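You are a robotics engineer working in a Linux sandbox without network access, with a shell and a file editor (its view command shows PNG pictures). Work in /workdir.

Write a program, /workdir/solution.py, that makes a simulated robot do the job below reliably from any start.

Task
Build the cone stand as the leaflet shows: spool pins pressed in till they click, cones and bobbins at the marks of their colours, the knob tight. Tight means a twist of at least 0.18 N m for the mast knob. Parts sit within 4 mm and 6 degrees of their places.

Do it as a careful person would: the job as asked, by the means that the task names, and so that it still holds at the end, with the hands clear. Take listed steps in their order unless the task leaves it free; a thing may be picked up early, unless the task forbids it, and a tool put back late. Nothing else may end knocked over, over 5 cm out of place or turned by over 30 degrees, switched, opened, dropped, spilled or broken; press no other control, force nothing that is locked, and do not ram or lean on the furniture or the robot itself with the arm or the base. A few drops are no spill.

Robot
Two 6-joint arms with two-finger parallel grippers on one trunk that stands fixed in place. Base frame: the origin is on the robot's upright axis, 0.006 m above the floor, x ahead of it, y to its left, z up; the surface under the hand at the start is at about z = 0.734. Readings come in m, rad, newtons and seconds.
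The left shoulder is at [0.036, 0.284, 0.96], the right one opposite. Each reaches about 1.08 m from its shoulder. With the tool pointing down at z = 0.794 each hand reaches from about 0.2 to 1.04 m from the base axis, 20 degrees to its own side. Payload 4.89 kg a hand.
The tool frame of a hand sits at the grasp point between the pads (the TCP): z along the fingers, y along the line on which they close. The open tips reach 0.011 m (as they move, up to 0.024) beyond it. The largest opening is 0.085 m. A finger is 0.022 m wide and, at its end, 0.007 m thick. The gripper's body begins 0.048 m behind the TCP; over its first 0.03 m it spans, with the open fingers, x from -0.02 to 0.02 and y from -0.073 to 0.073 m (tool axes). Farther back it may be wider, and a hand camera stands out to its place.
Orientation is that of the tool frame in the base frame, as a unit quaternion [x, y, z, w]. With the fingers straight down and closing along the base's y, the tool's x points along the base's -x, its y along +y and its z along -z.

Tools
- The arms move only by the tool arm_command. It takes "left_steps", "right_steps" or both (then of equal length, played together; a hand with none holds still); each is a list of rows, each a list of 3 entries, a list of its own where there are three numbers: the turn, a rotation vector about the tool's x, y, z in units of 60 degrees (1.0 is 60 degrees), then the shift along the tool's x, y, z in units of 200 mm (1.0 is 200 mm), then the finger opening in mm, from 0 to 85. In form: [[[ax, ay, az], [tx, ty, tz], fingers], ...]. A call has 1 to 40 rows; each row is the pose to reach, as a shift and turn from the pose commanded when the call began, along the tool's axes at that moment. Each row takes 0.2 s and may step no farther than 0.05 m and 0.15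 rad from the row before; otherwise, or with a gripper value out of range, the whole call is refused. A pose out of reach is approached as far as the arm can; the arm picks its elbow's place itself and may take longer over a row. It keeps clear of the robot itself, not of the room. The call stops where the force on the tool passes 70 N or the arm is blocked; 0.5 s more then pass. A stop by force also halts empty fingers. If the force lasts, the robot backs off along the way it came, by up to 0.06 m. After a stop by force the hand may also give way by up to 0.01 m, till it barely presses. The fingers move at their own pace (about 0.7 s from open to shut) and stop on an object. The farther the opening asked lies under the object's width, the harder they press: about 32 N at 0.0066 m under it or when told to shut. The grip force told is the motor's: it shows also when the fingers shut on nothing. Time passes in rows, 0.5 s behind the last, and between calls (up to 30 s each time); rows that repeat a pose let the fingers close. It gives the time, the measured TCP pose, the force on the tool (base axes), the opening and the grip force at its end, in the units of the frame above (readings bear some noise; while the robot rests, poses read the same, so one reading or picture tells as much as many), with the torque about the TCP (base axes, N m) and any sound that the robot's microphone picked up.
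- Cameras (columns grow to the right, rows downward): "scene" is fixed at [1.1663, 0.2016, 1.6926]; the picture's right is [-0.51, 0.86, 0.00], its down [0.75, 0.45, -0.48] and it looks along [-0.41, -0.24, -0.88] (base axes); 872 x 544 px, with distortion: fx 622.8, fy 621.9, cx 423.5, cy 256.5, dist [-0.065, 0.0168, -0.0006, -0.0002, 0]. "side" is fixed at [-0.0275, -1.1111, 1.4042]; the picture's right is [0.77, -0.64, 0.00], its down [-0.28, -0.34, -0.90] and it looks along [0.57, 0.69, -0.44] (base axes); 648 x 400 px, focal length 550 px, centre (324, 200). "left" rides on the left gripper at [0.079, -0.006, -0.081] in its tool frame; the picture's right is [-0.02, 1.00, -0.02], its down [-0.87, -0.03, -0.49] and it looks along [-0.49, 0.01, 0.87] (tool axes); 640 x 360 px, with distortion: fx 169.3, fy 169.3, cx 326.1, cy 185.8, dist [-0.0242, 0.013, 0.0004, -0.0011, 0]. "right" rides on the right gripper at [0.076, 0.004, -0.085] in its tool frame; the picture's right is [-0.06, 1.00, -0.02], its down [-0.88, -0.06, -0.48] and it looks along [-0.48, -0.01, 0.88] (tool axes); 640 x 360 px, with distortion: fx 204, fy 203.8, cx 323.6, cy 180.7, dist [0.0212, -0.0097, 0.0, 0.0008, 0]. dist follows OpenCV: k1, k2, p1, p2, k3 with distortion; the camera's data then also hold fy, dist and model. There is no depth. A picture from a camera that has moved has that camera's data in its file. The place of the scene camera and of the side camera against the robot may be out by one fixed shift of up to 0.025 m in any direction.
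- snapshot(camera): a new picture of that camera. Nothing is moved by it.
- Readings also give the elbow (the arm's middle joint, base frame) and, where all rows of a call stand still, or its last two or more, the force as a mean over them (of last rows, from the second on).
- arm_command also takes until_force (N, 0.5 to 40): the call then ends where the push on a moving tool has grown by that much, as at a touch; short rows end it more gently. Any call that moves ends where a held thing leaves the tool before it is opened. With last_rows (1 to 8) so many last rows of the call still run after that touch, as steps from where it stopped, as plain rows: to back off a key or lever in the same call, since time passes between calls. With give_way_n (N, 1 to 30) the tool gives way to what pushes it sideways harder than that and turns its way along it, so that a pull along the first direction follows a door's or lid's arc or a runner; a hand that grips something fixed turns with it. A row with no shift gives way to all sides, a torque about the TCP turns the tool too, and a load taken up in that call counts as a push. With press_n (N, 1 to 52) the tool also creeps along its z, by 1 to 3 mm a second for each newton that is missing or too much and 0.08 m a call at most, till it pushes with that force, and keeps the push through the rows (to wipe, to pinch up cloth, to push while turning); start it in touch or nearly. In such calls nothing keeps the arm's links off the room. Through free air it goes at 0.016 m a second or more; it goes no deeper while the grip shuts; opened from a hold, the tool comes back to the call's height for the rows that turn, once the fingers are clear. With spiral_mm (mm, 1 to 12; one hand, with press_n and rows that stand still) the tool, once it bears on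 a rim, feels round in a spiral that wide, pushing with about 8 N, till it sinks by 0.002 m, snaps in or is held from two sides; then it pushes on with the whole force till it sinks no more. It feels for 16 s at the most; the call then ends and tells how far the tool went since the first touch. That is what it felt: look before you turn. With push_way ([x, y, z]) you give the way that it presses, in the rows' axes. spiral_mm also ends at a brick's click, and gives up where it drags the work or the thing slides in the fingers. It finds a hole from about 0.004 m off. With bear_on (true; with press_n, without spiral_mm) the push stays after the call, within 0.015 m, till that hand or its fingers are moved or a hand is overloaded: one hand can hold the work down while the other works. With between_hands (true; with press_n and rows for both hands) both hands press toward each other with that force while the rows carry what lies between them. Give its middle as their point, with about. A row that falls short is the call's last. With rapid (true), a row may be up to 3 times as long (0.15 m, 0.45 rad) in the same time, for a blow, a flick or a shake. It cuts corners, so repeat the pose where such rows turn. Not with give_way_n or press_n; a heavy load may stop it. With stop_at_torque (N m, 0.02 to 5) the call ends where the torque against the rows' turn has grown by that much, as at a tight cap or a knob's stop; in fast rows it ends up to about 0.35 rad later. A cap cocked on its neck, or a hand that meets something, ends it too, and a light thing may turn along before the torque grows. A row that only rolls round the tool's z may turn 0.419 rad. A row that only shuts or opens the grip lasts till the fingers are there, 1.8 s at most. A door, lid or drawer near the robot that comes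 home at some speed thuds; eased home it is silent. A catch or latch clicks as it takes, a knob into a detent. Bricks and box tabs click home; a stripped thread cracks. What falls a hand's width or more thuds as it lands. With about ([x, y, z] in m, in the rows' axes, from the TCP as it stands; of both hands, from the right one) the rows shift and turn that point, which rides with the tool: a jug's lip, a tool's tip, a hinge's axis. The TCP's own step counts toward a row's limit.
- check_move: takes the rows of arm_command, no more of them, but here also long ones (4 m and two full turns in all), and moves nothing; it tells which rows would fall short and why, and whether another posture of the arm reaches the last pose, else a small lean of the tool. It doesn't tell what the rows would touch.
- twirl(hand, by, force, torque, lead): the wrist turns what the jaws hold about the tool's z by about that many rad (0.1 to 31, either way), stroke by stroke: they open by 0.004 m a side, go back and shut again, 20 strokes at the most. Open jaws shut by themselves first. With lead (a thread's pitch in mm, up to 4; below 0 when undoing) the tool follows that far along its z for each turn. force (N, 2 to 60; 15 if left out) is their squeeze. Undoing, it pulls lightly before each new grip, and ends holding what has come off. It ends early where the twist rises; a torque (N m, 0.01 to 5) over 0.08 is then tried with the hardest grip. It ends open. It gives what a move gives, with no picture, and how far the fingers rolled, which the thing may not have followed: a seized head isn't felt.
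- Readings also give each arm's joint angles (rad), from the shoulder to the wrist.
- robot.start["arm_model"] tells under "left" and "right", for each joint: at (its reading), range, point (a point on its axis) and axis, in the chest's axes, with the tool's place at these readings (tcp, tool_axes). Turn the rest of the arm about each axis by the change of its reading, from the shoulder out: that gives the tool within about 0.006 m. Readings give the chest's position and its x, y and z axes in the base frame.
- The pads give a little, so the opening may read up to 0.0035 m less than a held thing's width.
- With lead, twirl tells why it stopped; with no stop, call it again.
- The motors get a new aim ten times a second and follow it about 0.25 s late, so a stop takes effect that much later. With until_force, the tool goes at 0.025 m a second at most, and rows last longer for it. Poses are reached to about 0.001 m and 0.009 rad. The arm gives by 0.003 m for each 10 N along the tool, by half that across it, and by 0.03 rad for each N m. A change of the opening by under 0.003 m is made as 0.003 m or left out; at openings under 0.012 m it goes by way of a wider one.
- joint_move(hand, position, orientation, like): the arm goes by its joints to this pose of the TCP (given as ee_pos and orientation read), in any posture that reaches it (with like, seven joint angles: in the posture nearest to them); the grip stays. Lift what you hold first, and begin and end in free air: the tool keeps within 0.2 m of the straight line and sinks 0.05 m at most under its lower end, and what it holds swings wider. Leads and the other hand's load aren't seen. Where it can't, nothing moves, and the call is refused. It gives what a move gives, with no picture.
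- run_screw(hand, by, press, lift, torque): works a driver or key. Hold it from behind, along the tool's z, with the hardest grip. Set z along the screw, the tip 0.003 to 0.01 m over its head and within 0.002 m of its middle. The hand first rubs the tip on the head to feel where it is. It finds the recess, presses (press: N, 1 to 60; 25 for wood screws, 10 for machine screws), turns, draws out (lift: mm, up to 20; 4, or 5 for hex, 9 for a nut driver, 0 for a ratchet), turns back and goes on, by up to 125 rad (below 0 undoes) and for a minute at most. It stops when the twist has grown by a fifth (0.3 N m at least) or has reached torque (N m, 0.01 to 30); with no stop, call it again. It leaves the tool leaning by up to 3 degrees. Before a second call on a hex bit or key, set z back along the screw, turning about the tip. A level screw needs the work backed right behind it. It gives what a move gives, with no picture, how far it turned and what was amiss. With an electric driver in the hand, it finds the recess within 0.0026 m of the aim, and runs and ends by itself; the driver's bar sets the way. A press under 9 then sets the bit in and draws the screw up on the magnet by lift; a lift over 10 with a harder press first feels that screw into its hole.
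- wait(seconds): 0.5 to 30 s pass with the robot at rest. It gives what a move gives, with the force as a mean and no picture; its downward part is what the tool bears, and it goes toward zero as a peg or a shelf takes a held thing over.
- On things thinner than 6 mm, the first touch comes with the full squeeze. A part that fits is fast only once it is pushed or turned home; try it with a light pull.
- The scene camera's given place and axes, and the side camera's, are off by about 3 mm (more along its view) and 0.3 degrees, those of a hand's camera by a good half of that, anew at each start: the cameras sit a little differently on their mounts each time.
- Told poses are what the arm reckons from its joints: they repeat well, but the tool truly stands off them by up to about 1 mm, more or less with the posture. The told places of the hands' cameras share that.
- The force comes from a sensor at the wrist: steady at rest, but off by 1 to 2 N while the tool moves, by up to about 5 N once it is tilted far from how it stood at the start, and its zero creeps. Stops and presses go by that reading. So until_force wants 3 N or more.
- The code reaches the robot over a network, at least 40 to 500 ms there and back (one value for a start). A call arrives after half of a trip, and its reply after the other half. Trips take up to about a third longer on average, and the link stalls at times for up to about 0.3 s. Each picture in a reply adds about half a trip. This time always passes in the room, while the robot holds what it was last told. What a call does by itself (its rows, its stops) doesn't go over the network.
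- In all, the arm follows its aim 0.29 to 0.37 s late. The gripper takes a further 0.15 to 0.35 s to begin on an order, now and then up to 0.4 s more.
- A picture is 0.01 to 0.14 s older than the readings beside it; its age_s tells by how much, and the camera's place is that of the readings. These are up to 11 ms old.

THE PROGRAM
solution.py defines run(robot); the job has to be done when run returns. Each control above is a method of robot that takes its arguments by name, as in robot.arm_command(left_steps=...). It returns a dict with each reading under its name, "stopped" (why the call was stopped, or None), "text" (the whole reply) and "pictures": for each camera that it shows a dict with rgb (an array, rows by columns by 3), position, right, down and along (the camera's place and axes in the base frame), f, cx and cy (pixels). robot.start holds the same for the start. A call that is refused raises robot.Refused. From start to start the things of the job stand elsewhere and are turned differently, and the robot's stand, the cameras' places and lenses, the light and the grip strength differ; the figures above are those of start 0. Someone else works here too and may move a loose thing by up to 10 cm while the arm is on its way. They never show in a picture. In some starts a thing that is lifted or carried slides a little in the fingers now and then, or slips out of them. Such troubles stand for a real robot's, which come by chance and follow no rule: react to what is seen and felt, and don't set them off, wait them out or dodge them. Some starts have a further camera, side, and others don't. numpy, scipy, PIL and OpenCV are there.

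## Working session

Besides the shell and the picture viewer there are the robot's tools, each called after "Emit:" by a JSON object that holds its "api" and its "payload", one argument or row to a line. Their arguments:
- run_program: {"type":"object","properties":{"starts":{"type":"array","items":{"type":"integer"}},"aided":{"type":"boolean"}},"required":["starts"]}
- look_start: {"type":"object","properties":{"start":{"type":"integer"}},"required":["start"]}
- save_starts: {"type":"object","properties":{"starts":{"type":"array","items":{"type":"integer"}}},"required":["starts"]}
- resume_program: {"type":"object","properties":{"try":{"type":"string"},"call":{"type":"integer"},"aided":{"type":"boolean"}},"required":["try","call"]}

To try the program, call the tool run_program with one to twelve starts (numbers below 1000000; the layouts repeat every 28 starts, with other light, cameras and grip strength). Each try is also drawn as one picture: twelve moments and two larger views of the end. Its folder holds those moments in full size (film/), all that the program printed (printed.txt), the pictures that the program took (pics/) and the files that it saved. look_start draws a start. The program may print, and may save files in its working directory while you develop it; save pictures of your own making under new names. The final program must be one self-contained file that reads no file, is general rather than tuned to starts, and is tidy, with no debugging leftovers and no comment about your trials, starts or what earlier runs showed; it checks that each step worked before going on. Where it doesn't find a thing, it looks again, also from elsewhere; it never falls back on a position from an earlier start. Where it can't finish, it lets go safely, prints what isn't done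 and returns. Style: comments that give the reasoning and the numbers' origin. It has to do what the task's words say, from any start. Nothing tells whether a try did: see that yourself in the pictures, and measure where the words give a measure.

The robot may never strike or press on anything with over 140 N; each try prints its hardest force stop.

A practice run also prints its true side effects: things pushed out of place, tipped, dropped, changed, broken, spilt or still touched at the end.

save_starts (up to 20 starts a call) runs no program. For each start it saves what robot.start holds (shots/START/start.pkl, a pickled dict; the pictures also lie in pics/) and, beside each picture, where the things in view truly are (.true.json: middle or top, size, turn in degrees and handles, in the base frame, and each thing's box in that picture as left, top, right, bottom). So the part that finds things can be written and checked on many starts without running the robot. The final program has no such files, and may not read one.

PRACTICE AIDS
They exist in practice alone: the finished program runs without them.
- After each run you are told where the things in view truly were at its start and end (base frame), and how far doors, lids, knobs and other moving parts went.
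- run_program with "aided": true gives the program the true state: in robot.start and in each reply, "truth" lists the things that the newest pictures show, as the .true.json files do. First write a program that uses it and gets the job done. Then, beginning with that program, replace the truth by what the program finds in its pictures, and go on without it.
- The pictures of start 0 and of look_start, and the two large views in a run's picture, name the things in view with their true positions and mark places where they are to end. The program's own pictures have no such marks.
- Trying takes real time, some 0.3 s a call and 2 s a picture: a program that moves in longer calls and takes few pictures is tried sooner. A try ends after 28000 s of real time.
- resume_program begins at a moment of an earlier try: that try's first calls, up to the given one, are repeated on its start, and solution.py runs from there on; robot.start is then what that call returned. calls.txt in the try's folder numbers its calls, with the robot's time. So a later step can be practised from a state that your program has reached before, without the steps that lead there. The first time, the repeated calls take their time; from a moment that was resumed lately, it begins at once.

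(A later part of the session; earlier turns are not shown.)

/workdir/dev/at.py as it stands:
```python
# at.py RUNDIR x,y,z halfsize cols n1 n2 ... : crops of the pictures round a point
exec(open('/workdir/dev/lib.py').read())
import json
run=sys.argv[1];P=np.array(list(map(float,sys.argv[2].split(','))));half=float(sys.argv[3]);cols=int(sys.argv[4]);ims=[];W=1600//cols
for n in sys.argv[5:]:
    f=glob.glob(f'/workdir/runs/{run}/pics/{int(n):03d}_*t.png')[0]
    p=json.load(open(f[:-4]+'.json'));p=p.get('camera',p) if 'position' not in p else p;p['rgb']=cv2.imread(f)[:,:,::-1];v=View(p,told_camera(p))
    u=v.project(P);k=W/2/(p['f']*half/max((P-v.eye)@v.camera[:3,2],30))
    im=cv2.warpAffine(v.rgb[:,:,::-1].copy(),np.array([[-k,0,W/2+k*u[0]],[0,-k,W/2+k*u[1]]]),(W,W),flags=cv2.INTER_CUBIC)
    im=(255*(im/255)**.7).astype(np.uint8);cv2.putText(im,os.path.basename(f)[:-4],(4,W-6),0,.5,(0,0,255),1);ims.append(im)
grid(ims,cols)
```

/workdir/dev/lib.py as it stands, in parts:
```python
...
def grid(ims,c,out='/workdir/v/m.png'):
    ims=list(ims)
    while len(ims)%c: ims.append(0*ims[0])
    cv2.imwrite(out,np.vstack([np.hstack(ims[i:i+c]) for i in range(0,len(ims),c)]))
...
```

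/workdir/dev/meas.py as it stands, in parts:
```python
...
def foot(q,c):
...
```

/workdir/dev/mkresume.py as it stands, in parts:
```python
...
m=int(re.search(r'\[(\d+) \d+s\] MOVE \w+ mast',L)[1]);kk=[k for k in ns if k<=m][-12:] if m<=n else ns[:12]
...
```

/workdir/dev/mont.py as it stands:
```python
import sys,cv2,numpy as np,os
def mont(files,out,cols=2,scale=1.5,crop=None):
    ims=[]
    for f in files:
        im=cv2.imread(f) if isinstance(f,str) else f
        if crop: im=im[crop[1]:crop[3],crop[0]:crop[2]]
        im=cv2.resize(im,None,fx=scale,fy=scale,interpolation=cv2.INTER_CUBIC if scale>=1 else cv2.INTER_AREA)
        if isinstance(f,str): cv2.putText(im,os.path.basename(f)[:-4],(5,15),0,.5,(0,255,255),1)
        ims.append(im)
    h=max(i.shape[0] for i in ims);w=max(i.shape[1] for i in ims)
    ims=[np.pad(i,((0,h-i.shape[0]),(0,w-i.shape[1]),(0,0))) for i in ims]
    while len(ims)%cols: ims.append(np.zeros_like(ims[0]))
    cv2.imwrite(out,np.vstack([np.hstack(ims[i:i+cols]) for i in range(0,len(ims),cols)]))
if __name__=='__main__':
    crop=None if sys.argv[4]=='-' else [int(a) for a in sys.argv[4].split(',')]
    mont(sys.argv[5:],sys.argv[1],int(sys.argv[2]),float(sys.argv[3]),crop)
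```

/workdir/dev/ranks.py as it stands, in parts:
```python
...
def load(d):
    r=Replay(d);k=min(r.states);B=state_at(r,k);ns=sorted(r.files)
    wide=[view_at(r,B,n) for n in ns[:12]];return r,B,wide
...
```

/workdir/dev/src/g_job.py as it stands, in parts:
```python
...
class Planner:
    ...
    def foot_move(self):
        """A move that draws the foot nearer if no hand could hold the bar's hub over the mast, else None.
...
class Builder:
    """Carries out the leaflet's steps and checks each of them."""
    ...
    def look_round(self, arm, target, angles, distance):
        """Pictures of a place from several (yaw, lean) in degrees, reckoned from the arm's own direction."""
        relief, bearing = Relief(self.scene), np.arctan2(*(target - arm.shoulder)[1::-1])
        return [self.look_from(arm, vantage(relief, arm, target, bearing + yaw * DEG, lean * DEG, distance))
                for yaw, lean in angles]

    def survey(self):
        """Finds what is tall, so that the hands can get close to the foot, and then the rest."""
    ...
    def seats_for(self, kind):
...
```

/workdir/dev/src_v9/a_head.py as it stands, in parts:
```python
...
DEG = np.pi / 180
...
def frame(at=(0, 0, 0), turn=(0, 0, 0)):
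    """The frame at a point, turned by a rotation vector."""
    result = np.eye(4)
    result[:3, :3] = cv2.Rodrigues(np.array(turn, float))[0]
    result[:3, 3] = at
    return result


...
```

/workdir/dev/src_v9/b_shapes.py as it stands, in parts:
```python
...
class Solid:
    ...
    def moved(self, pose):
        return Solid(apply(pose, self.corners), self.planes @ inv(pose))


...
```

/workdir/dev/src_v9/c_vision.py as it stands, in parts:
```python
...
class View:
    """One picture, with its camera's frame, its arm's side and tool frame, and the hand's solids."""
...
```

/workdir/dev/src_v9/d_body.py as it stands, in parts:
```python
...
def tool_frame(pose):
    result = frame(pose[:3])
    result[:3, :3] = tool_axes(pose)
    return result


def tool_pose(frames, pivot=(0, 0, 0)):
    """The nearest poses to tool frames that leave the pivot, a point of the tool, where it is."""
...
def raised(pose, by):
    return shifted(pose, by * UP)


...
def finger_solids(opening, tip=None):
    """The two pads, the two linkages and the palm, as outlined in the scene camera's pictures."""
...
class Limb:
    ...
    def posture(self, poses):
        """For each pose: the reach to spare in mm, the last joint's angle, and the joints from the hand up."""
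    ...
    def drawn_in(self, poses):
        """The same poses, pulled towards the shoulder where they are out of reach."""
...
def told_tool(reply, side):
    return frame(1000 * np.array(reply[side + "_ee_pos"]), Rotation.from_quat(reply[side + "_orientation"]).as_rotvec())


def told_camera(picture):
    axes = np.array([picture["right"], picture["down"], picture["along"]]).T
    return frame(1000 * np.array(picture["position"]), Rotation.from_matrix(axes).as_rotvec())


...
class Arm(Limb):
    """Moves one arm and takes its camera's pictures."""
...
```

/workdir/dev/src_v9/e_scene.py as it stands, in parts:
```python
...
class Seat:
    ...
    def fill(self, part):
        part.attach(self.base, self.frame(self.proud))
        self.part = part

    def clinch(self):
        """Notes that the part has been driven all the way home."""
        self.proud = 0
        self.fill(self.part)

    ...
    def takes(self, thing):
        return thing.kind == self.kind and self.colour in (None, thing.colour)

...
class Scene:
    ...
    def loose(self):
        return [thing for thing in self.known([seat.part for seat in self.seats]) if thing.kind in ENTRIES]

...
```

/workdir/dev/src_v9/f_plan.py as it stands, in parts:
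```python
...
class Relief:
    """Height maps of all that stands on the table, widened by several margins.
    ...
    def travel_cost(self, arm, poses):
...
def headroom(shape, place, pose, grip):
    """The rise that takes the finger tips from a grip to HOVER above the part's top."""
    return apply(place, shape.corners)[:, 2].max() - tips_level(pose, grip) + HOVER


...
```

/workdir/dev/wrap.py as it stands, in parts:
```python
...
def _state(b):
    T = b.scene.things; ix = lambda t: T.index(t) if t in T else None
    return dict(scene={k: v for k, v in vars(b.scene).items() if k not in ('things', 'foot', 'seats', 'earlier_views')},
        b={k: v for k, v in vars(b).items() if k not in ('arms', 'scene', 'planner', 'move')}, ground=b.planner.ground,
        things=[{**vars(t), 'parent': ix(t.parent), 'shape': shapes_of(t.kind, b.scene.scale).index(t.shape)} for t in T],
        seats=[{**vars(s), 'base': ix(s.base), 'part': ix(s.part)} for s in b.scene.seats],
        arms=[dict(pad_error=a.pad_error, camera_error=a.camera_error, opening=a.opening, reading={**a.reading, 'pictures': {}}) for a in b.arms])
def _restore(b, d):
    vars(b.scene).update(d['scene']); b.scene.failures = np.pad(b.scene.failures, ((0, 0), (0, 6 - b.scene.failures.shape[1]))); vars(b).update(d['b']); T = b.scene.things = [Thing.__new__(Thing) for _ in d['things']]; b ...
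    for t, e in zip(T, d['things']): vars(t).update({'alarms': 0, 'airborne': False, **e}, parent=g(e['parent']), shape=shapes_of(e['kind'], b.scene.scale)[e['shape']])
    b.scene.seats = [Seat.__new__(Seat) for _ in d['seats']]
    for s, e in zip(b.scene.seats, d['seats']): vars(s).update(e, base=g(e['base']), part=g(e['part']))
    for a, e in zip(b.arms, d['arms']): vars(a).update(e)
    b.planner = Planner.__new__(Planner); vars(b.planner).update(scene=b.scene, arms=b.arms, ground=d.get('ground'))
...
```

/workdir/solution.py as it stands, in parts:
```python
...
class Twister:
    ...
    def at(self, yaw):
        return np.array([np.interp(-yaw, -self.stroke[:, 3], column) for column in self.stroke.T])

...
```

View /workdir/v/m.png

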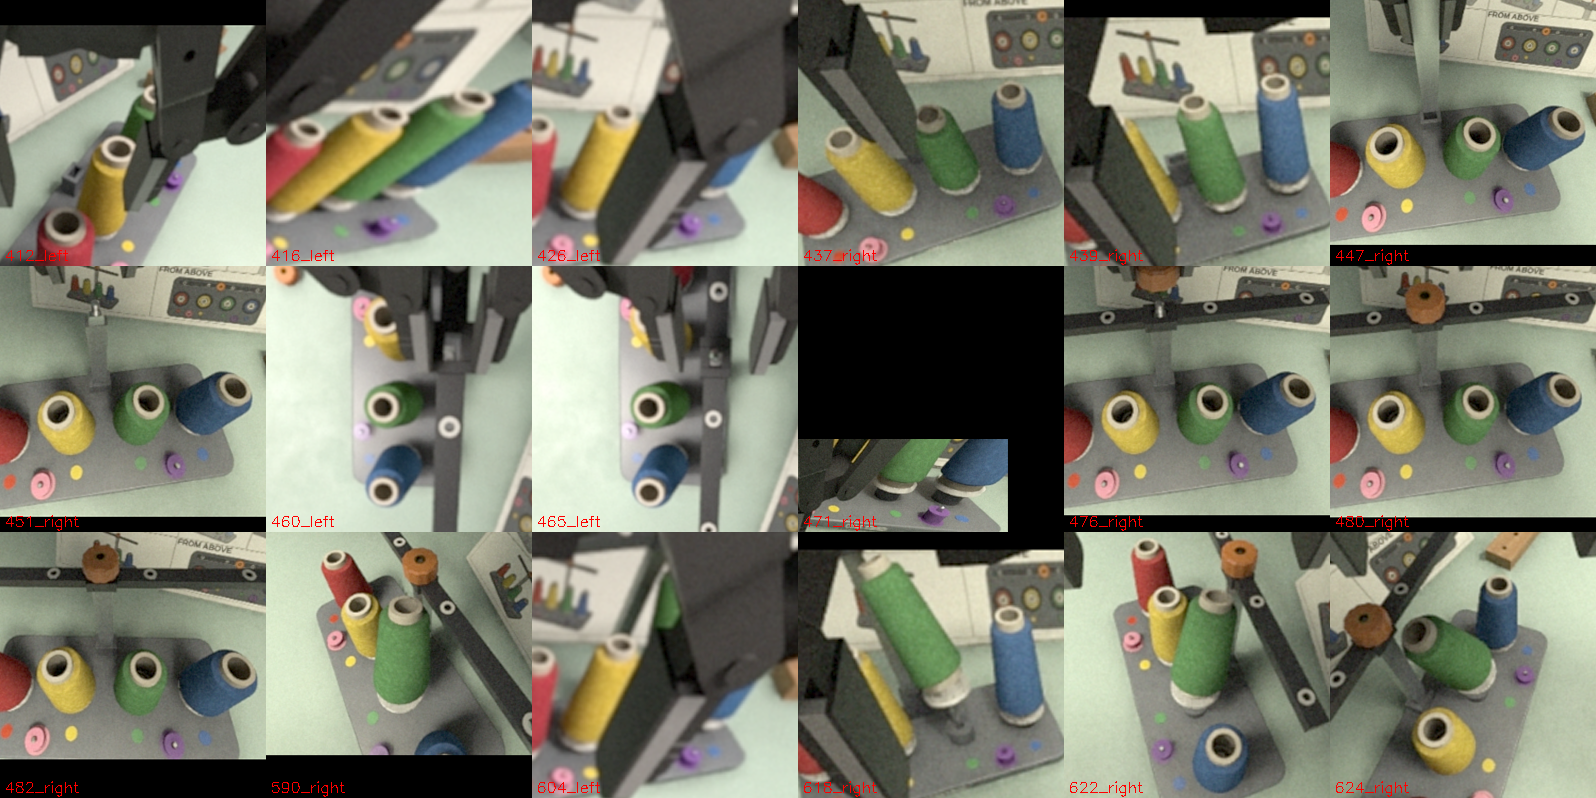

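```bash
cd /workdir && export OMP_NUM_THREADS=1; ls runs/026_start220/film; python - <<'E'
import cv2,glob,numpy as np
fs=sorted(glob.glob('/workdir/runs/026_start220/film/*.png'))[7:10]
ims=[cv2.resize((255*(cv2.imread(f)[150:350,330:530]/255)**.7).astype(np.uint8),None,fx=2.6,fy=2.6,interpolation=cv2.INTER_CUBIC) for f in fs]
cv2.imwrite('/workdir/v/m.png',np.hstack(ims))
E
grep -n snapshot runs/026_start220/calls.txt | awk '{print $1,$2}' | sed 's/:[0-9]*//' | awk '$2>1100 && $2<1480' | tr '\n' ';'; python - <<'E'
import json,numpy as np
for n in ('482_right','590_right'):
    p=json.load(open(f'/workdir/runs/026_start220/pics/{n}.json'));print(n,p['position'],p['along'])
E
```

```text
00_0s.png
01_78s.png
02_152s.png
03_238s.png
04_342s.png
05_578s.png
06_823s.png
07_1196s.png
08_1397s.png
09_1733s.png
10_2026s.png
11_2464s.png
429 1107.3;433 1115.5;435 1118.4;538 1401.0;542 1411.1;544 1413.8;546 1416.5;548 1420.0;550 1422.8;552 1425.5;556 1433.9;558 1436.6;560 1439.3;562 1443.2;564 1445.9;566 1448.7;568 1453.3;570 1457.1;572 1462.6;576 1471.9;578 1475.6;580 1478.3;482_right [0.7999, -0.0972, 1.0574] [0.5911, 0.1945, -0.7828]
590_right [0.8721, -0.1618, 1.0572] [0.1803, 0.6005, -0.779]
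```

View /workdir/v/m.png

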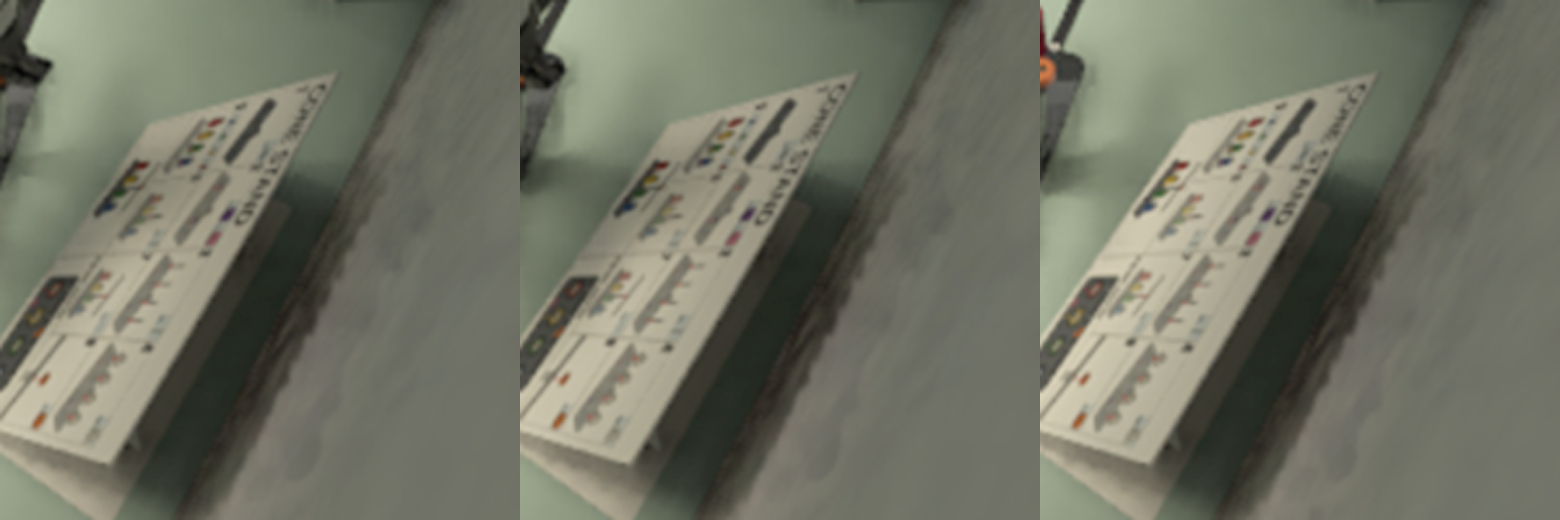

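```bash
cd /workdir && export OMP_NUM_THREADS=1; python - <<'E'
import cv2,glob,numpy as np
fs=sorted(glob.glob('/workdir/runs/026_start220/film/*.png'))[7:10]
ims=[cv2.resize((255*(cv2.imread(f)[90:270,220:380]/255)**.7).astype(np.uint8),None,fx=2.6,fy=2.6,interpolation=cv2.INTER_CUBIC) for f in fs]
cv2.imwrite('/workdir/v/m.png',np.hstack(ims))
E
cat dev/mkresume.py dev/x_resume.py; sed -n 1,223p dev/src/b_shapes.py | grep -n "def \|^[A-Z_]* *=" 
```

```text
# mkresume.py RUN CALL : writes /workdir/dev/resume.pkl for dev/x_resume.py
import warnings;warnings.simplefilter('ignore')
exec(open('/workdir/dev/lib.py').read())
r=Replay(sys.argv[1]);n=int(sys.argv[2]);B=state_at(r,n);ns=sorted(r.files);L=open(r.d+'/log.txt').read()
m=int(re.search(r'\[(\d+) \d+s\] MOVE \w+ mast',L)[1]);kk=[k for k in ns if k<=m][-12:] if m<=n else ns[:12]
V=[view_at(r,B,k) for k in kk]
pickle.dump(dict(start=r.start,state=r.states[n],views=[{**vars(v),'hand':[s.corners for s in v.hand]} for v in V]),open('/workdir/dev/resume.pkl','wb'))

_R = pickle.load(open('/workdir/dev/resume.pkl', 'rb'))
_limb = Limb.__init__
Limb.__init__ = lambda s, start, side: _limb(s, _R['start'], side)
def _build(b):
    now = b.arms[0].reading; _restore(b, _R['state'])
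    for a in b.arms: a.reading = now if 'left_ee_pos' in now else a.reading
    for d in _R['views']:
        v = View.__new__(View); vars(v).update(d, hand=[Solid(c) for c in d['hand']]); b.scene.earlier_views.append(v)
    b.keep_at(b.advance, 11)
    if b.scene.seats[-1].kind == 'knob': b.keep_at(lambda: b.advance() and b.tighten(), 8)
    b.keep_at(lambda: b.advance() and b.inspect(), 10)
Builder.build = _build
6:    def __init__(self, corners, planes=None):
12:    def moved(self, pose):
16:def buried(points, solids, depth):
21:def hidden(points, eye, solids, grow):
42:    def __init__(self, scale=1.0, spacing=3.0):
48:    def stroke(self, start, end):
53:    def line(self, start, end):
57:    def loop(self, corners):
62:    def ring(self, radius, z, at=(0, 0)):
68:    def body(self, *corners):
72:    def drum(self, low, high, at=(0, 0)):
77:    def block(self, half_x, half_y, bottom, top, at=(0, 0)):
83:    def mark(self, *points, tone=0.0, paint=0.0):
89:    def edges(self, eye):
103:    def corners(self):
107:    def surface(self):
111:    def height(self):
115:    def radius(self):
122:BOSSES = [(78 * k, -2.5) for k in (-1.5, -0.5, 0.5, 1.5)]
123:DOTS = [(x, -47.5) for x, _ in BOSSES]
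124:PEGS = [(-78, -54.5), (78, -54.5)]
125:SOCKET = (0, 53.5)
126:MAST_SHOULDER = 165
127:RACK_PINS = [(47 + 40 * k - 82, 0, 5) for k in range(4)]
128:RACK_MAST = (-82, 0, 5)
131:def foot_shape(scale):
145:def bar_shape(scale):
156:def wheel_shape(scale, radius, height):
163:def pin_shape(scale):
168:def holder_shape(scale):
175:def cone_shape(scale):
181:def mast_shape(scale):
187:def rack_shape(scale):
194:def cradle_shape(scale, upturned):
200:def leaflet_shape():
206:def carton_shape():
213:def shapes_of(kind, scale):
```

View /workdir/v/m.png

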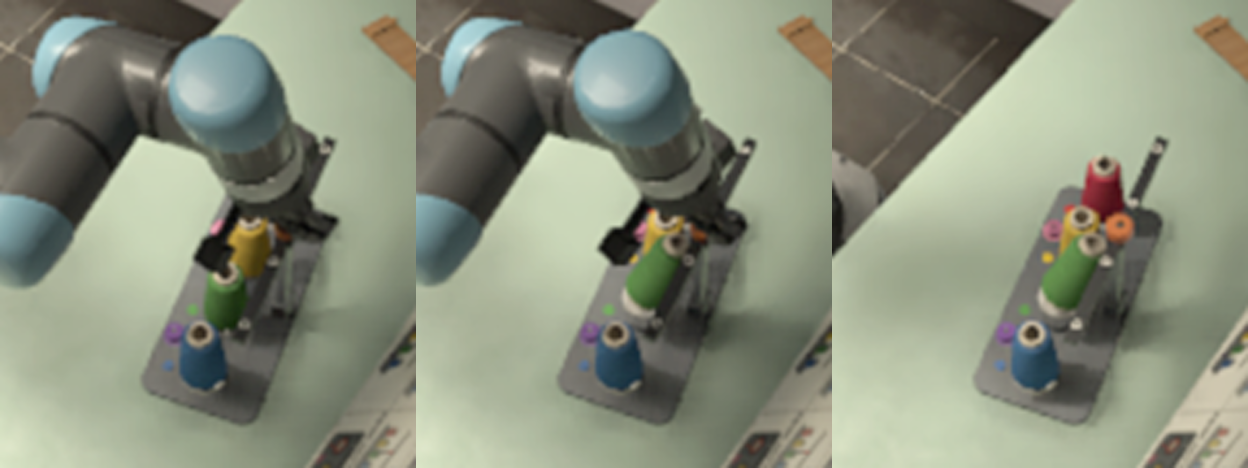

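```bash
cd /workdir && export OMP_NUM_THREADS=1; python dev/at.py 026_start220 856,-110,805 65 4 618 616 671 673 719 721 785 789; cp solution.py dev/solution_v9_final.py; cat > dev/probe.py <<'E'
import numpy as np
def run(robot):
    o=robot.start
    print(o.get('time_s'),o.get('heard'),o.get('stopped'),o.get('right_ee_pos'),o.get('right_force'),o.get('right_torque'),o.get('right_gripper_width'))
    for cam in ('scene',):
        o=robot.snapshot(camera=cam)
        for t in o['truth']:
            c=np.array(t['centre'])*1e3
            if np.linalg.norm(c[:2]-(860,-105))<25 or 'knob' in t['name']: print(t['name'],c.round(1),t.get('tilt'),t.get('yaw',t.get('turn')))
E
cp dev/probe.py solution.py; awk '$1>=436 && $1<=538 {printf "%s:%s ",$1,$2}' runs/026_start220/calls.txt
```

```text
436:1121.8 437:1124.6 438:1125.9 439:1127.3 440:1128.7 441:1130.1 442:1131.5 443:1132.9 444:1134.2 445:1135.6 446:1137.0 447:1138.4 448:1142.7 449:1144.5 450:1149.3 451:1150.8 452:1155.2 453:1157.0 454:1161.8 455:1163.3 456:1167.7 457:1169.5 458:1174.8 459:1176.3 460:1180.9 461:1182.5 462:1188.9 463:1190.5 464:1194.8 465:1196.4 466:1203.2 467:1204.8 468:1209.2 469:1210.8 470:1216.4 471:1217.9 472:1222.3 473:1224.0 474:1230.8 475:1232.4 476:1236.8 477:1238.6 478:1244.2 479:1245.7 480:1250.1 481:1251.9 482:1258.2 483:1259.8 484:1264.2 485:1266.0 486:1271.7 487:1273.2 488:1277.7 489:1279.5 490:1285.0 491:1286.6 492:1291.0 493:1292.8 494:1298.8 495:1300.3 496:1304.7 497:1306.5 498:1311.4 499:1313.0 500:1317.4 501:1319.2 502:1325.1 503:1326.7 504:1331.1 505:1332.8 506:1338.8 507:1340.4 508:1344.8 509:1346.5 510:1351.3 511:1352.9 512:1357.3 513:1359.1 514:1363.9 515:1365.6 516:1370.0 517:1371.8 518:1373.7 519:1374.9 520:1376.1 521:1377.2 522:1378.4 523:1379.6 524:1380.8 525:1382.0 526:1383.2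 527:1384.4 528:1385.6 529:1386.8 530:1388.3 531:1390.9 532:1392.7 533:1394.7 534:1395.8 535:1397.0 536:1399.5 537:1400.9 538:1401.0 
```

View /workdir/v/m.png

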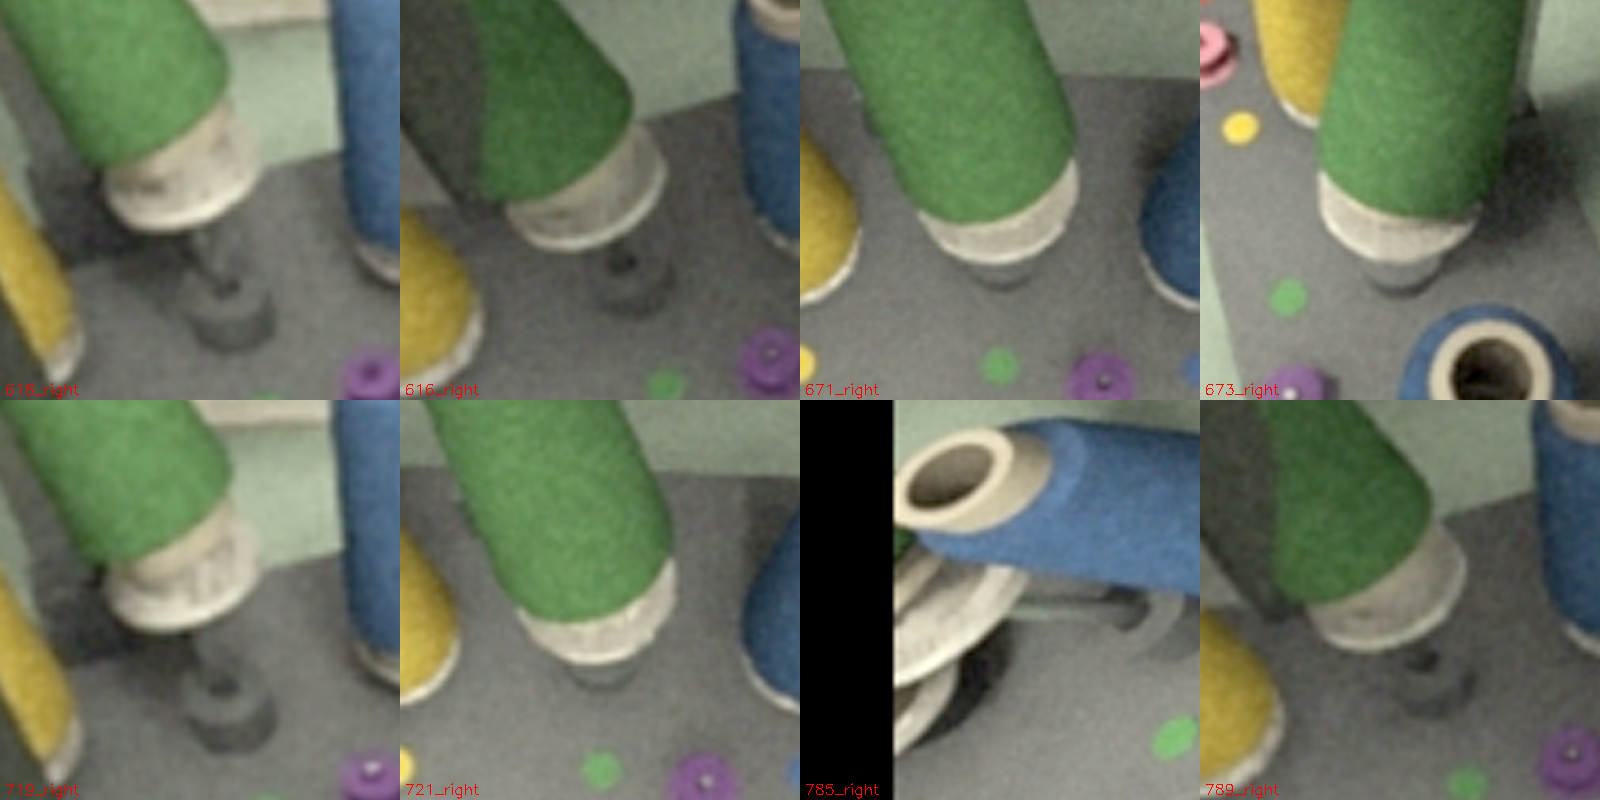

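Emit:
{"api": "resume_program", "payload": {
  "try": "026_start220",
  "call": 517,
  "aided": true
}}

```text
start 220: the program ran to its end; ended at 1372 s after 1 calls; force stops 0; side effects: wj mast nut is still touched; wj cone green does not stay where it was left; wj holder3 does not stay where it was left; picture: runs/027_start220/film.png
truly, at the start (base frame, m): cone stand foot middle [0.847, -0.074, 0.761], turned -75.0 degrees; cone holder middle [0.791, -0.369, 0.757], turned 42.0 degrees; thread cone middle [0.786, 0.115, 0.788], turned 178.0 degrees; cone holder middle [0.647, -0.334, 0.757], turned 97.0 degrees; thread cone middle [0.681, 0.238, 0.788], turned -112.0 degrees; cone holder middle [0.614, -0.051, 0.757], turned -146.0 degrees; thread cone middle [0.669, 0.125, 0.788], turned -63.0 degrees; cone holder middle [0.769, -0.279, 0.757], turned 18.0 degrees; thread cone middle [0.907, 0.255, 0.788], turned 56.0 degrees; wound bobbin middle [0.681, -0.169, 0.746], turned -176.0 degrees; wound bobbin middle [0.61, 0.133, 0.746], turned 83.0 degrees; guide mast middle [0.966, -0.493, 0.837], turned 93.0 degrees; thread guide bar middle [0.901, 0.339, 0.758], turned -17.0 degrees; spool pin middle [0.957, -0.331, 0.781], turned -167.0 degrees; spool pin middle [0.959, -0.37, 0.781], turned -114.0 degrees; spool pin middle [0.961, -0.409, 0.781], turned -67.0 degrees
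truly, at the end (base frame, m): cone stand foot middle [0.847, -0.074, 0.761], turned -75.0 degrees; cone holder middle [0.816, 0.036, 0.786], turned 10.0 degrees; thread cone middle [0.816, 0.036, 0.821], turned 143.0 degrees; cone holder middle [0.836, -0.038, 0.786], turned 157.0 degrees; thread cone middle [0.836, -0.038, 0.821], turned -77.0 degrees; cone holder middle [0.874, -0.184, 0.786], turned 146.0 degrees; thread cone middle [0.867, -0.087, 0.871], turned -164.0 degrees; cone holder middle [0.859, -0.106, 0.832], turned -17.0 degrees; thread cone middle [0.874, -0.184, 0.821], turned 100.0 degrees; wound bobbin middle [0.777, -0.014, 0.759], turned -176.0 degrees; wound bobbin middle [0.815, -0.16, 0.759], turned -82.0 degrees; guide mast middle [0.898, -0.061, 0.846], turned 103.0 degrees; thread guide bar middle [0.897, -0.06, 0.92], turned -78.0 degrees; spool pin middle [0.816, 0.036, 0.79], turned -141.0 degrees; spool pin middle [0.874, -0.185, 0.79], turned 93.0 degrees; spool pin middle [0.835, -0.037, 0.79], turned -55.0 degrees
1371.8 None None [0.8971, -0.0632, 0.9573] [0.3, 1.0, 0.4] [-0.18, -0.01, -0.02] 0.0272
thread cone [867. -87. 871.] 28 -164.0
cone holder [ 859. -106.  832.] 15 -17.0
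```

Emit:
{"api": "resume_program", "payload": {
  "try": "026_start220",
  "call": 491,
  "aided": true
}}

```text
start 220: the program ran to its end; ended at 1287 s after 1 calls; force stops 0; side effects: the hand isn't clear of wj mast; picture: runs/028_start220/film.png
truly, at the start (base frame, m): cone stand foot middle [0.847, -0.074, 0.761], turned -75.0 degrees; cone holder middle [0.791, -0.369, 0.757], turned 42.0 degrees; thread cone middle [0.786, 0.115, 0.788], turned 178.0 degrees; cone holder middle [0.647, -0.334, 0.757], turned 97.0 degrees; thread cone middle [0.681, 0.238, 0.788], turned -112.0 degrees; cone holder middle [0.614, -0.051, 0.757], turned -146.0 degrees; thread cone middle [0.669, 0.125, 0.788], turned -63.0 degrees; cone holder middle [0.769, -0.279, 0.757], turned 18.0 degrees; thread cone middle [0.907, 0.255, 0.788], turned 56.0 degrees; wound bobbin middle [0.681, -0.169, 0.746], turned -176.0 degrees; wound bobbin middle [0.61, 0.133, 0.746], turned 83.0 degrees; guide mast middle [0.966, -0.493, 0.837], turned 93.0 degrees; thread guide bar middle [0.901, 0.339, 0.758], turned -17.0 degrees; spool pin middle [0.957, -0.331, 0.781], turned -167.0 degrees; spool pin middle [0.959, -0.37, 0.781], turned -114.0 degrees; spool pin middle [0.961, -0.409, 0.781], turned -67.0 degrees
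truly, at the end (base frame, m): cone stand foot middle [0.847, -0.074, 0.761], turned -75.0 degrees; cone holder middle [0.816, 0.036, 0.786], turned 10.0 degrees; thread cone middle [0.816, 0.036, 0.821], turned 143.0 degrees; cone holder middle [0.836, -0.038, 0.786], turned 157.0 degrees; thread cone middle [0.836, -0.038, 0.821], turned -77.0 degrees; cone holder middle [0.874, -0.184, 0.786], turned 146.0 degrees; thread cone middle [0.854, -0.11, 0.821], turned -140.0 degrees; cone holder middle [0.854, -0.11, 0.786], turned -12.0 degrees; thread cone middle [0.874, -0.184, 0.821], turned 100.0 degrees; wound bobbin middle [0.777, -0.014, 0.759], turned -176.0 degrees; wound bobbin middle [0.815, -0.16, 0.759], turned -82.0 degrees; guide mast middle [0.898, -0.061, 0.846], turned 103.0 degrees; thread guide bar middle [0.897, -0.061, 0.92], turned -78.0 degrees; spool pin middle [0.816, 0.036, 0.79], turned -141.0 degrees; spool pin middle [0.874, -0.184, 0.79], turned 93.0 degrees; spool pin middle [0.835, -0.037, 0.79], turned -55.0 degrees
1286.6 None None [0.895, -0.0576, 0.9564] [-1.4, 0.4, -2.3] [-0.15, -0.29, 0.03] 0.04
thread cone [ 854. -110.  821.] 0 -140.0
cone holder [ 854. -110.  786.] 0 -12.0
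```

```bash
cd /workdir; export OMP_NUM_THREADS=1; tail -22 runs/026_start227/calls.txt | tr '\n' ';'; python - <<'E'
exec(open('/workdir/dev/lib.py').read())
import json
ims=[]
for n in (241,246,250,253,258,262,268,273,277,283):
    f=glob.glob(f'/workdir/runs/026_start227/pics/{n}_*.png')[0];p=json.load(open(f[:-4]+'.json'));print(n,p['position'],p['along'])
    im=cv2.resize((255*(cv2.imread(f)/255)**.7).astype(np.uint8),(480,270));cv2.putText(im,os.path.basename(f),(4,262),0,.6,(0,0,255),2);ims.append(im)
for f in sorted(glob.glob('/workdir/runs/026_start227/film/*.png'))[-2:]: ims.append(cv2.resize(cv2.imread(f),(480,270)))
grid(ims,3)
E
```

```text
231 574.4 s snapshot;232 577.5 s arm_command;233 579.8 s arm_command;234 581.3 s arm_command;235 584.9 s arm_command;236 585.0 s snapshot;237 592.4 s arm_command;238 593.9 s arm_command;239 595.2 s arm_command;240 595.3 s snapshot;241 601.6 s arm_command;242 602.7 s arm_command;243 607.9 s arm_command;244 609.6 s arm_command;245 609.7 s snapshot;246 612.9 s arm_command;247 614.4 s arm_command;248 619.1 s arm_command;249 620.4 s arm_command;250 622.1 s arm_command;251 623.4 s arm_command;252 624.4 s arm_command;241 [0.6596, 0.0561, 0.9144] [0.3435, -0.1423, -0.9283]
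246 [0.8066, 0.1265, 0.9788] [0.2205, -0.3009, -0.9278]
250 [0.8077, 0.1266, 0.9455] [0.2134, -0.2957, -0.9312]
253 [0.5934, -0.1608, 0.9153] [0.2175, -0.2985, -0.9293]
258 [0.8256, 0.2182, 0.9793] [0.134, -0.3406, -0.9306]
262 [0.8245, 0.2173, 0.9446] [0.1403, -0.3454, -0.9279]
268 [0.9606, -0.2727, 0.8575] [0.8635, 0.063, -0.5004]
273 [0.7484, -0.1212, 0.9211] [0.821, 0.2744, -0.5006]
277 [0.7472, -0.1216, 0.8878] [0.8181, 0.2703, -0.5076]
283 [0.8195, 0.0276, 0.9066] [0.5536, -0.0631, -0.8304]
```

View /workdir/v/m.png

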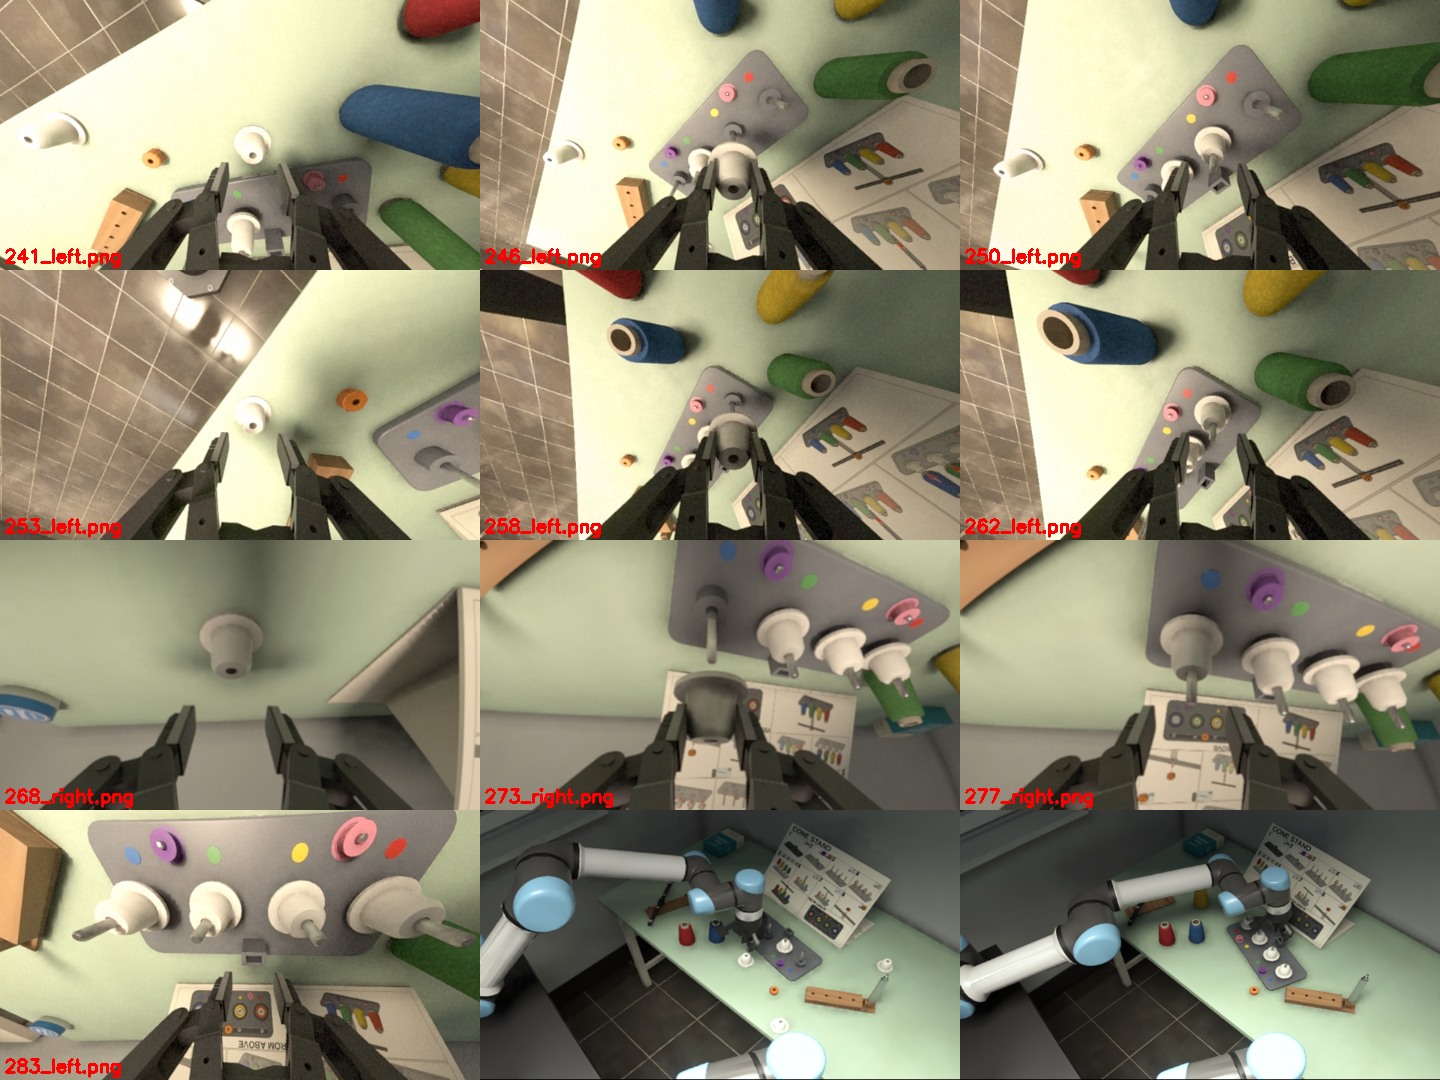

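Emit:
{"api": "save_starts", "payload": {
  "starts": [220,227]
}}

```text
shots/220: start.pkl, pics/000_scene.true.json, pics/000_right.true.json, pics/000_left.true.json, pics/000_side.true.json
shots/227: start.pkl, pics/000_scene.true.json, pics/000_right.true.json, pics/000_left.true.json, pics/000_side.true.json
```

```bash
cd /workdir && cp dev/solution_v9_final.py solution.py
grep -l "no clear way" runs/*/log.txt runs/*/printed.txt | tr '\n' ' '; cat dev/src/c_vision.py | sed -n 1,60p; grep -n "^def fit" -A42 dev/src/c_vision.py; grep -n "^def nudged" -A10 dev/src/a_head.py; grep -n "^def circle" -A6 dev/src/*.py
```

```text
runs/007_start28/log.txt runs/007_start33/log.txt runs/007_start39/log.txt runs/015_start113/log.txt runs/007_start28/printed.txt runs/007_start33/printed.txt runs/007_start39/printed.txt runs/026_start227/printed.txt # ---------------------------------------------------------------- pictures

# Hues in degrees, measured against the table's colour, which takes out each camera's cast.
HUES = {"red": 2, "orange": 31, "wood": 29, "yellow": 51, "green": 118, "teal": -172, "blue": -143,
        "purple": -84, "pink": -38}


def packed(image):
    """An image in whole hundredths, which halves the room that some thirty views take."""
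    return np.round(100 * image).astype(np.int16)


def sample(image, pixels, how=cv2.INTER_LINEAR):
    """A packed image's values at a two-dimensional array of pixels; 0 outside."""
    return cv2.remap(image, pixels.astype(np.float32), None, how) / np.float32(100)


class View:
    """One picture, with its camera's frame, its arm's side and tool frame, and the hand's solids."""

    def __init__(self, picture, camera, side=None, hand=(), tool=None):
        self.rgb = np.asarray(picture["rgb"], np.uint8)
        self.focal = np.array([picture["f"], picture.get("fy", picture["f"])])
        # The told centre counts from the picture's corner, OpenCV from the first pixel's middle.
        self.centre = np.array([picture["cx"], picture["cy"]]) - 0.5
        self.lens = np.array(picture.get("dist", np.zeros(5)), float)
        self.size = np.array(self.rgb.shape[1::-1])
        self.camera, self.side, self.hand, self.tool = camera, side, list(hand), tool

    @property
    def eye(self):
        return self.camera[:3, 3]

    def without_hand(self):
        """The same view with nothing taken to be hidden by the fingers."""
        view = copy.copy(self)
        view.hand = []
        return view

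    def project(self, points):
        local = (points - self.eye) @ self.camera[:3, :3]
        depth = np.maximum(local[..., 2], 1e-3)
        x, y = local[..., 0] / depth, local[..., 1] / depth
        k1, k2, p1, p2, k3 = self.lens
        # Beyond the picture's corners the lens polynomial would fold points back in.
        r2 = np.minimum(x * x + y * y, self.widest)
        x, y = np.clip(x, -9, 9), np.clip(y, -9, 9)
        swell = 1 + r2 * (k1 + r2 * (k2 + r2 * k3))
        return np.stack([x * swell + 2 * p1 * x * y + p2 * (r2 + 2 * x * x),
                         y * swell + 2 * p2 * x * y + p1 * (r2 + 2 * y * y)], -1) * self.focal + self.centre

    @cached_property
    def widest(self):
        """The squared slope of a ray up to which the lens model still spreads rays outward."""
        k1, k2, _, _, k3 = self.lens
        r2 = np.linspace(0, 9, 91)
        return r2[np.cumprod(1 + r2 * (3 * k1 + r2 * (5 * k2 + r2 * 7 * k3)) > 0.2).sum() - 1]

    def inside(self, pixels, border=4):
        return ((pixels > border) & (pixels < self.size - 1 - border)).all(-1)
202:def fit(shape, place, spread, views, blockers=(), roam=1.0, play=0.3, rounds=1):
203-    """Lays a shape's edges on the pictures' edges.
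204-
205-    place(values, view) is the shape's frame for the unknown values, which are expected within
206-    spread of 0; roam times that range is combed first. Each view may be off by play mm.
207-    The match's score runs from 0 (chance) to 1; its share adds up how much of the shape each view shows.
208-    """
209-    spread = np.array(spread, float)
210-    values = np.zeros(len(spread))
211-
212-    def trace_all():
213-        traces = [Trace(shape, place, values, view, blockers) for view in views
214-                  if view.inside(view.project(apply(place(values, view), shape.lines[:, :3]))).any()]
215-        return [trace for trace in traces if len(trace.edges) >= 8]
216-
217-    traces = trace_all()
218-    if traces and roam:
219-        dice = np.random.default_rng(0)
220-        best = values[None]
221-        for width in (1.0, 0.4, 0.15):
222-            trials = best[dice.integers(len(best), size=250)] + dice.normal(size=(250, len(spread))) * spread * roam * width
223-            trials = np.vstack([best, trials])
224-            merit = np.hstack([trace.agreement(trials) for trace in traces]).mean(1)
225-            best = trials[np.argsort(0.004 * ((trials / spread) ** 2).sum(1) - merit)[:6]]
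226-        values = best[0]
227-        traces = trace_all()
228-    for reaches in [(5, 4, 3)] * (rounds - 1) + [(3, 2.5, 2), (2, 1.5, 1.5)]:
229-        for reach in reaches:
230-            system, pull = np.diag(spread ** -2), -values / spread ** 2
231-            for trace in traces:
232-                miss, weight = trace.misses(values, reach)
233-                weight = weight / (1 + (3 * miss / reach) ** 2)
234-                slopes = np.einsum("ni,nik->nk", trace.normals, np.dstack([trace.by_value, trace.by_shift]))
235-                full, drive = (slopes.T * weight) @ slopes, (slopes.T * weight) @ miss
236-                # The view's own shift is solved for and dropped (Schur complement).
237-                taken = full[:-3, -3:] @ inv(full[-3:, -3:] + np.eye(3) / play ** 2)
238-                system = system + full[:-3, :-3] - taken @ full[-3:, :-3]
239-                pull = pull + drive[:-3] - taken @ drive[-3:]
240-            values = values + np.linalg.solve(system, pull)
241-        traces = trace_all()
242-    if not traces:
243-        return Match(values, 0.0, 0.0)
244-    return Match(values, np.hstack([trace.agreement() for trace in traces]).mean(), sum(t.share for t in traces))
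dev/src/a_head.py:75:def circle(radius, z, at=(0, 0), count=24):
dev/src/a_head.py-76-    angle = np.arange(count) * 2 * np.pi / count
dev/src/a_head.py-77-    return np.c_[at[0] + radius * np.cos(angle), at[1] + radius * np.sin(angle), np.full(count, z)]
dev/src/a_head.py-78-
dev/src/a_head.py-79-
dev/src/a_head.py-80-def oblong(half_x, half_y, z, at=(0, 0)):
dev/src/a_head.py-81-    return np.array([(at[0] + i * half_x, at[1] + j * half_y, z)
```

```bash
cd /workdir && export OMP_NUM_THREADS=1; sed -n 60,84p dev/src/a_head.py; grep -n "^def nudged" -A10 dev/src/*.py | cut -d- -f3-; cat >> dev/lib.py <<'E'
import json
class PicBot:
    """Stands in for the robot of a try that has only its pictures: moves are ideal, pictures come in order."""
    class Refused(Exception): pass
    def __init__(s,run):
        s.d='/workdir/runs/'+run;s.start=pickle.load(open('/workdir/shots/%s/start.pkl'%run.split('start')[1],'rb'));s.now={k:v for k,v in s.start.items() if k!='pictures'};s.now['stopped']=None
        s.files={int(os.path.basename(f).split('_')[0]):f for f in glob.glob(s.d+'/pics/*.png')};del s.files[0];s.n=0
    def put(s,side,T): s.now={**s.now,side+'_ee_pos':list(T[:3,3]/1e3),side+'_orientation':list(Rotation.from_matrix(T[:3,:3]).as_quat())}
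    def arm_command(s,**kw):
        side='left' if 'left_steps' in kw else 'right';row=kw[side+'_steps'][-1]
        s.put(side,told_tool(s.now,side)@frame(200*np.array(row[1]),np.array(row[0])*60*DEG));s.now[side+'_gripper_width']=row[2]/1e3;return s.now
    def view(s,B,n,width=85):
        f=s.files[n];s.n=n;p=json.load(open(f[:-4]+'.json'));p['rgb']=cv2.imread(f)[:,:,::-1].copy();arm=B.arms['right' in f]
        T=told_camera(p)@inv(arm.mount)@arm.pad_error
        return View(p,told_camera(p)@arm.camera_error,arm.side,[x.moved(T) for x in finger_solids(width)],T)
    def views(s,B,a,b): return [s.view(B,n) for n in sorted(s.files) if a<=n<=b]
    def builder(s):
        B=Builder(s);f=s.d+'/survey.pkl'
        if os.path.exists(f): _restore(B,pickle.load(open(f,'rb')));return B
        look=Arm.look;Arm.look=lambda a,wide=False:s.view(B,min(n for n in s.files if n>s.n))
        B.survey();Arm.look=look;pickle.dump(_state(B),open(f,'wb'));return B
def seat_all(B,kinds):
    S=B.scene
    for kind in kinds:
        for seat in B.seats_for(kind):
            part=[t for t in S.loose() if seat.takes(t)][0];S.seats.append(seat);seat.fill(part);seat.clinch()
E
cat > /tmp/a.py <<'E'
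import warnings;warnings.simplefilter('ignore')
exec(open('/workdir/dev/lib.py').read())
r=PicBot('026_start227');B=r.builder();S=B.scene;print(S.foot.middle,S.scale)
seat_all(B,['bobbin','pin','holder'])
m=B.planner.foot_move();print(m.arm.side,m.pose,m.seat.frame()[:3,3])
arm=m.arm;foot=S.foot;rise=headroom(foot.shape,foot.frame,m.pose,m.grip)
goal=tool_pose(m.seat.frame() @ inv(foot.frame) @ tool_frame(m.pose));foot.frame=m.seat.frame();foot.lost=True
r.put('left',tool_frame(raised(goal,rise))@inv(arm.pad_error));r.put('right',tool_frame(B.arms[1].rest));r.now['left_gripper_width']=m.grip.opening/1e3
for a in B.arms:a.reading=r.now
arm.opening=m.grip.opening
R=Relief(S);P=np.array([raised(arm.pose,z) for z in range(0,150,15)]);Q=arm.drawn_in(P)
print('spare',arm.posture(P)[0]);print('drawn',norm((Q-P)[:,:2],axis=1));print('cost',R.travel_cost(arm,Q))
Arm.look=lambda a,wide=False:print('look',a.pose)
try:B.look_round(arm,foot.middle,((0, -16), (70, 8), (-70, 8)), 290)
except Setback as e:print('SETBACK',e)
E
cat > /tmp/b.py <<'E'
import warnings;warnings.simplefilter('ignore')
exec(open('/workdir/dev/lib.py').read())
r=PicBot('026_start220');B=r.builder();S=B.scene;print(S.foot.middle,S.scale,B.marks)
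E
python /tmp/b.py & python /tmp/a.py; wait
```

```text
    return vectors / (norm(vectors, axis=-1, keepdims=True) + 1e-12)


def wrap(angle, period=2 * np.pi):
    return (angle + period / 2) % period - period / 2


def heading(pose):
    return np.arctan2(pose[1, 0], pose[0, 0])


def tilt(pose):
    return np.arccos(np.clip(pose[2, 2], -1, 1))


def circle(radius, z, at=(0, 0), count=24):
    angle = np.arange(count) * 2 * np.pi / count
    return np.c_[at[0] + radius * np.cos(angle), at[1] + radius * np.sin(angle), np.full(count, z)]


def oblong(half_x, half_y, z, at=(0, 0)):
    return np.array([(at[0] + i * half_x, at[1] + j * half_y, z)
                     for i, j in ((1, 1), (-1, 1), (-1, -1), (1, -1))], float)


dev/src/c_vision.py:247:def nudged(pose, values):
    """A frame shifted along the base's axes and turned about them: values are x, y, z, yaw, roll, pitch."""
    x, y, z, yaw, roll, pitch = np.r_[values, np.zeros(6 - len(values))]
    result = frame(turn=(roll, pitch, yaw)) @ pose
    result[:3, 3] = pose[:3, 3] + (x, y, z)
    return result


class Sweep:
    """Looks for shapes all over an area of the table, in many views at once.

[847.34 -73.33 762.14] 0.9707177221289189 {'bobbin': ['pink', 'purple'], 'cone': ['red', 'yellow', 'green', 'blue']}
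[866.4   28.   770.41] 1.0128431159179712
left [917.77  27.03 793.69  -0.02   0.21] [866.4  -14.   748.12]
spare [  1.61  -0.33  -2.54  -5.02  -7.77 -10.78 -14.05 -17.57 -21.35 -25.38]
drawn [ 5.39  7.33  9.56 12.08 14.89 17.99 21.39 25.08 29.08 33.38]
cost [105.1 105.1 105.1   5.1   0.    0.    0.    0.    0.    0. ]
SETBACK there is no clear way for the left hand
```

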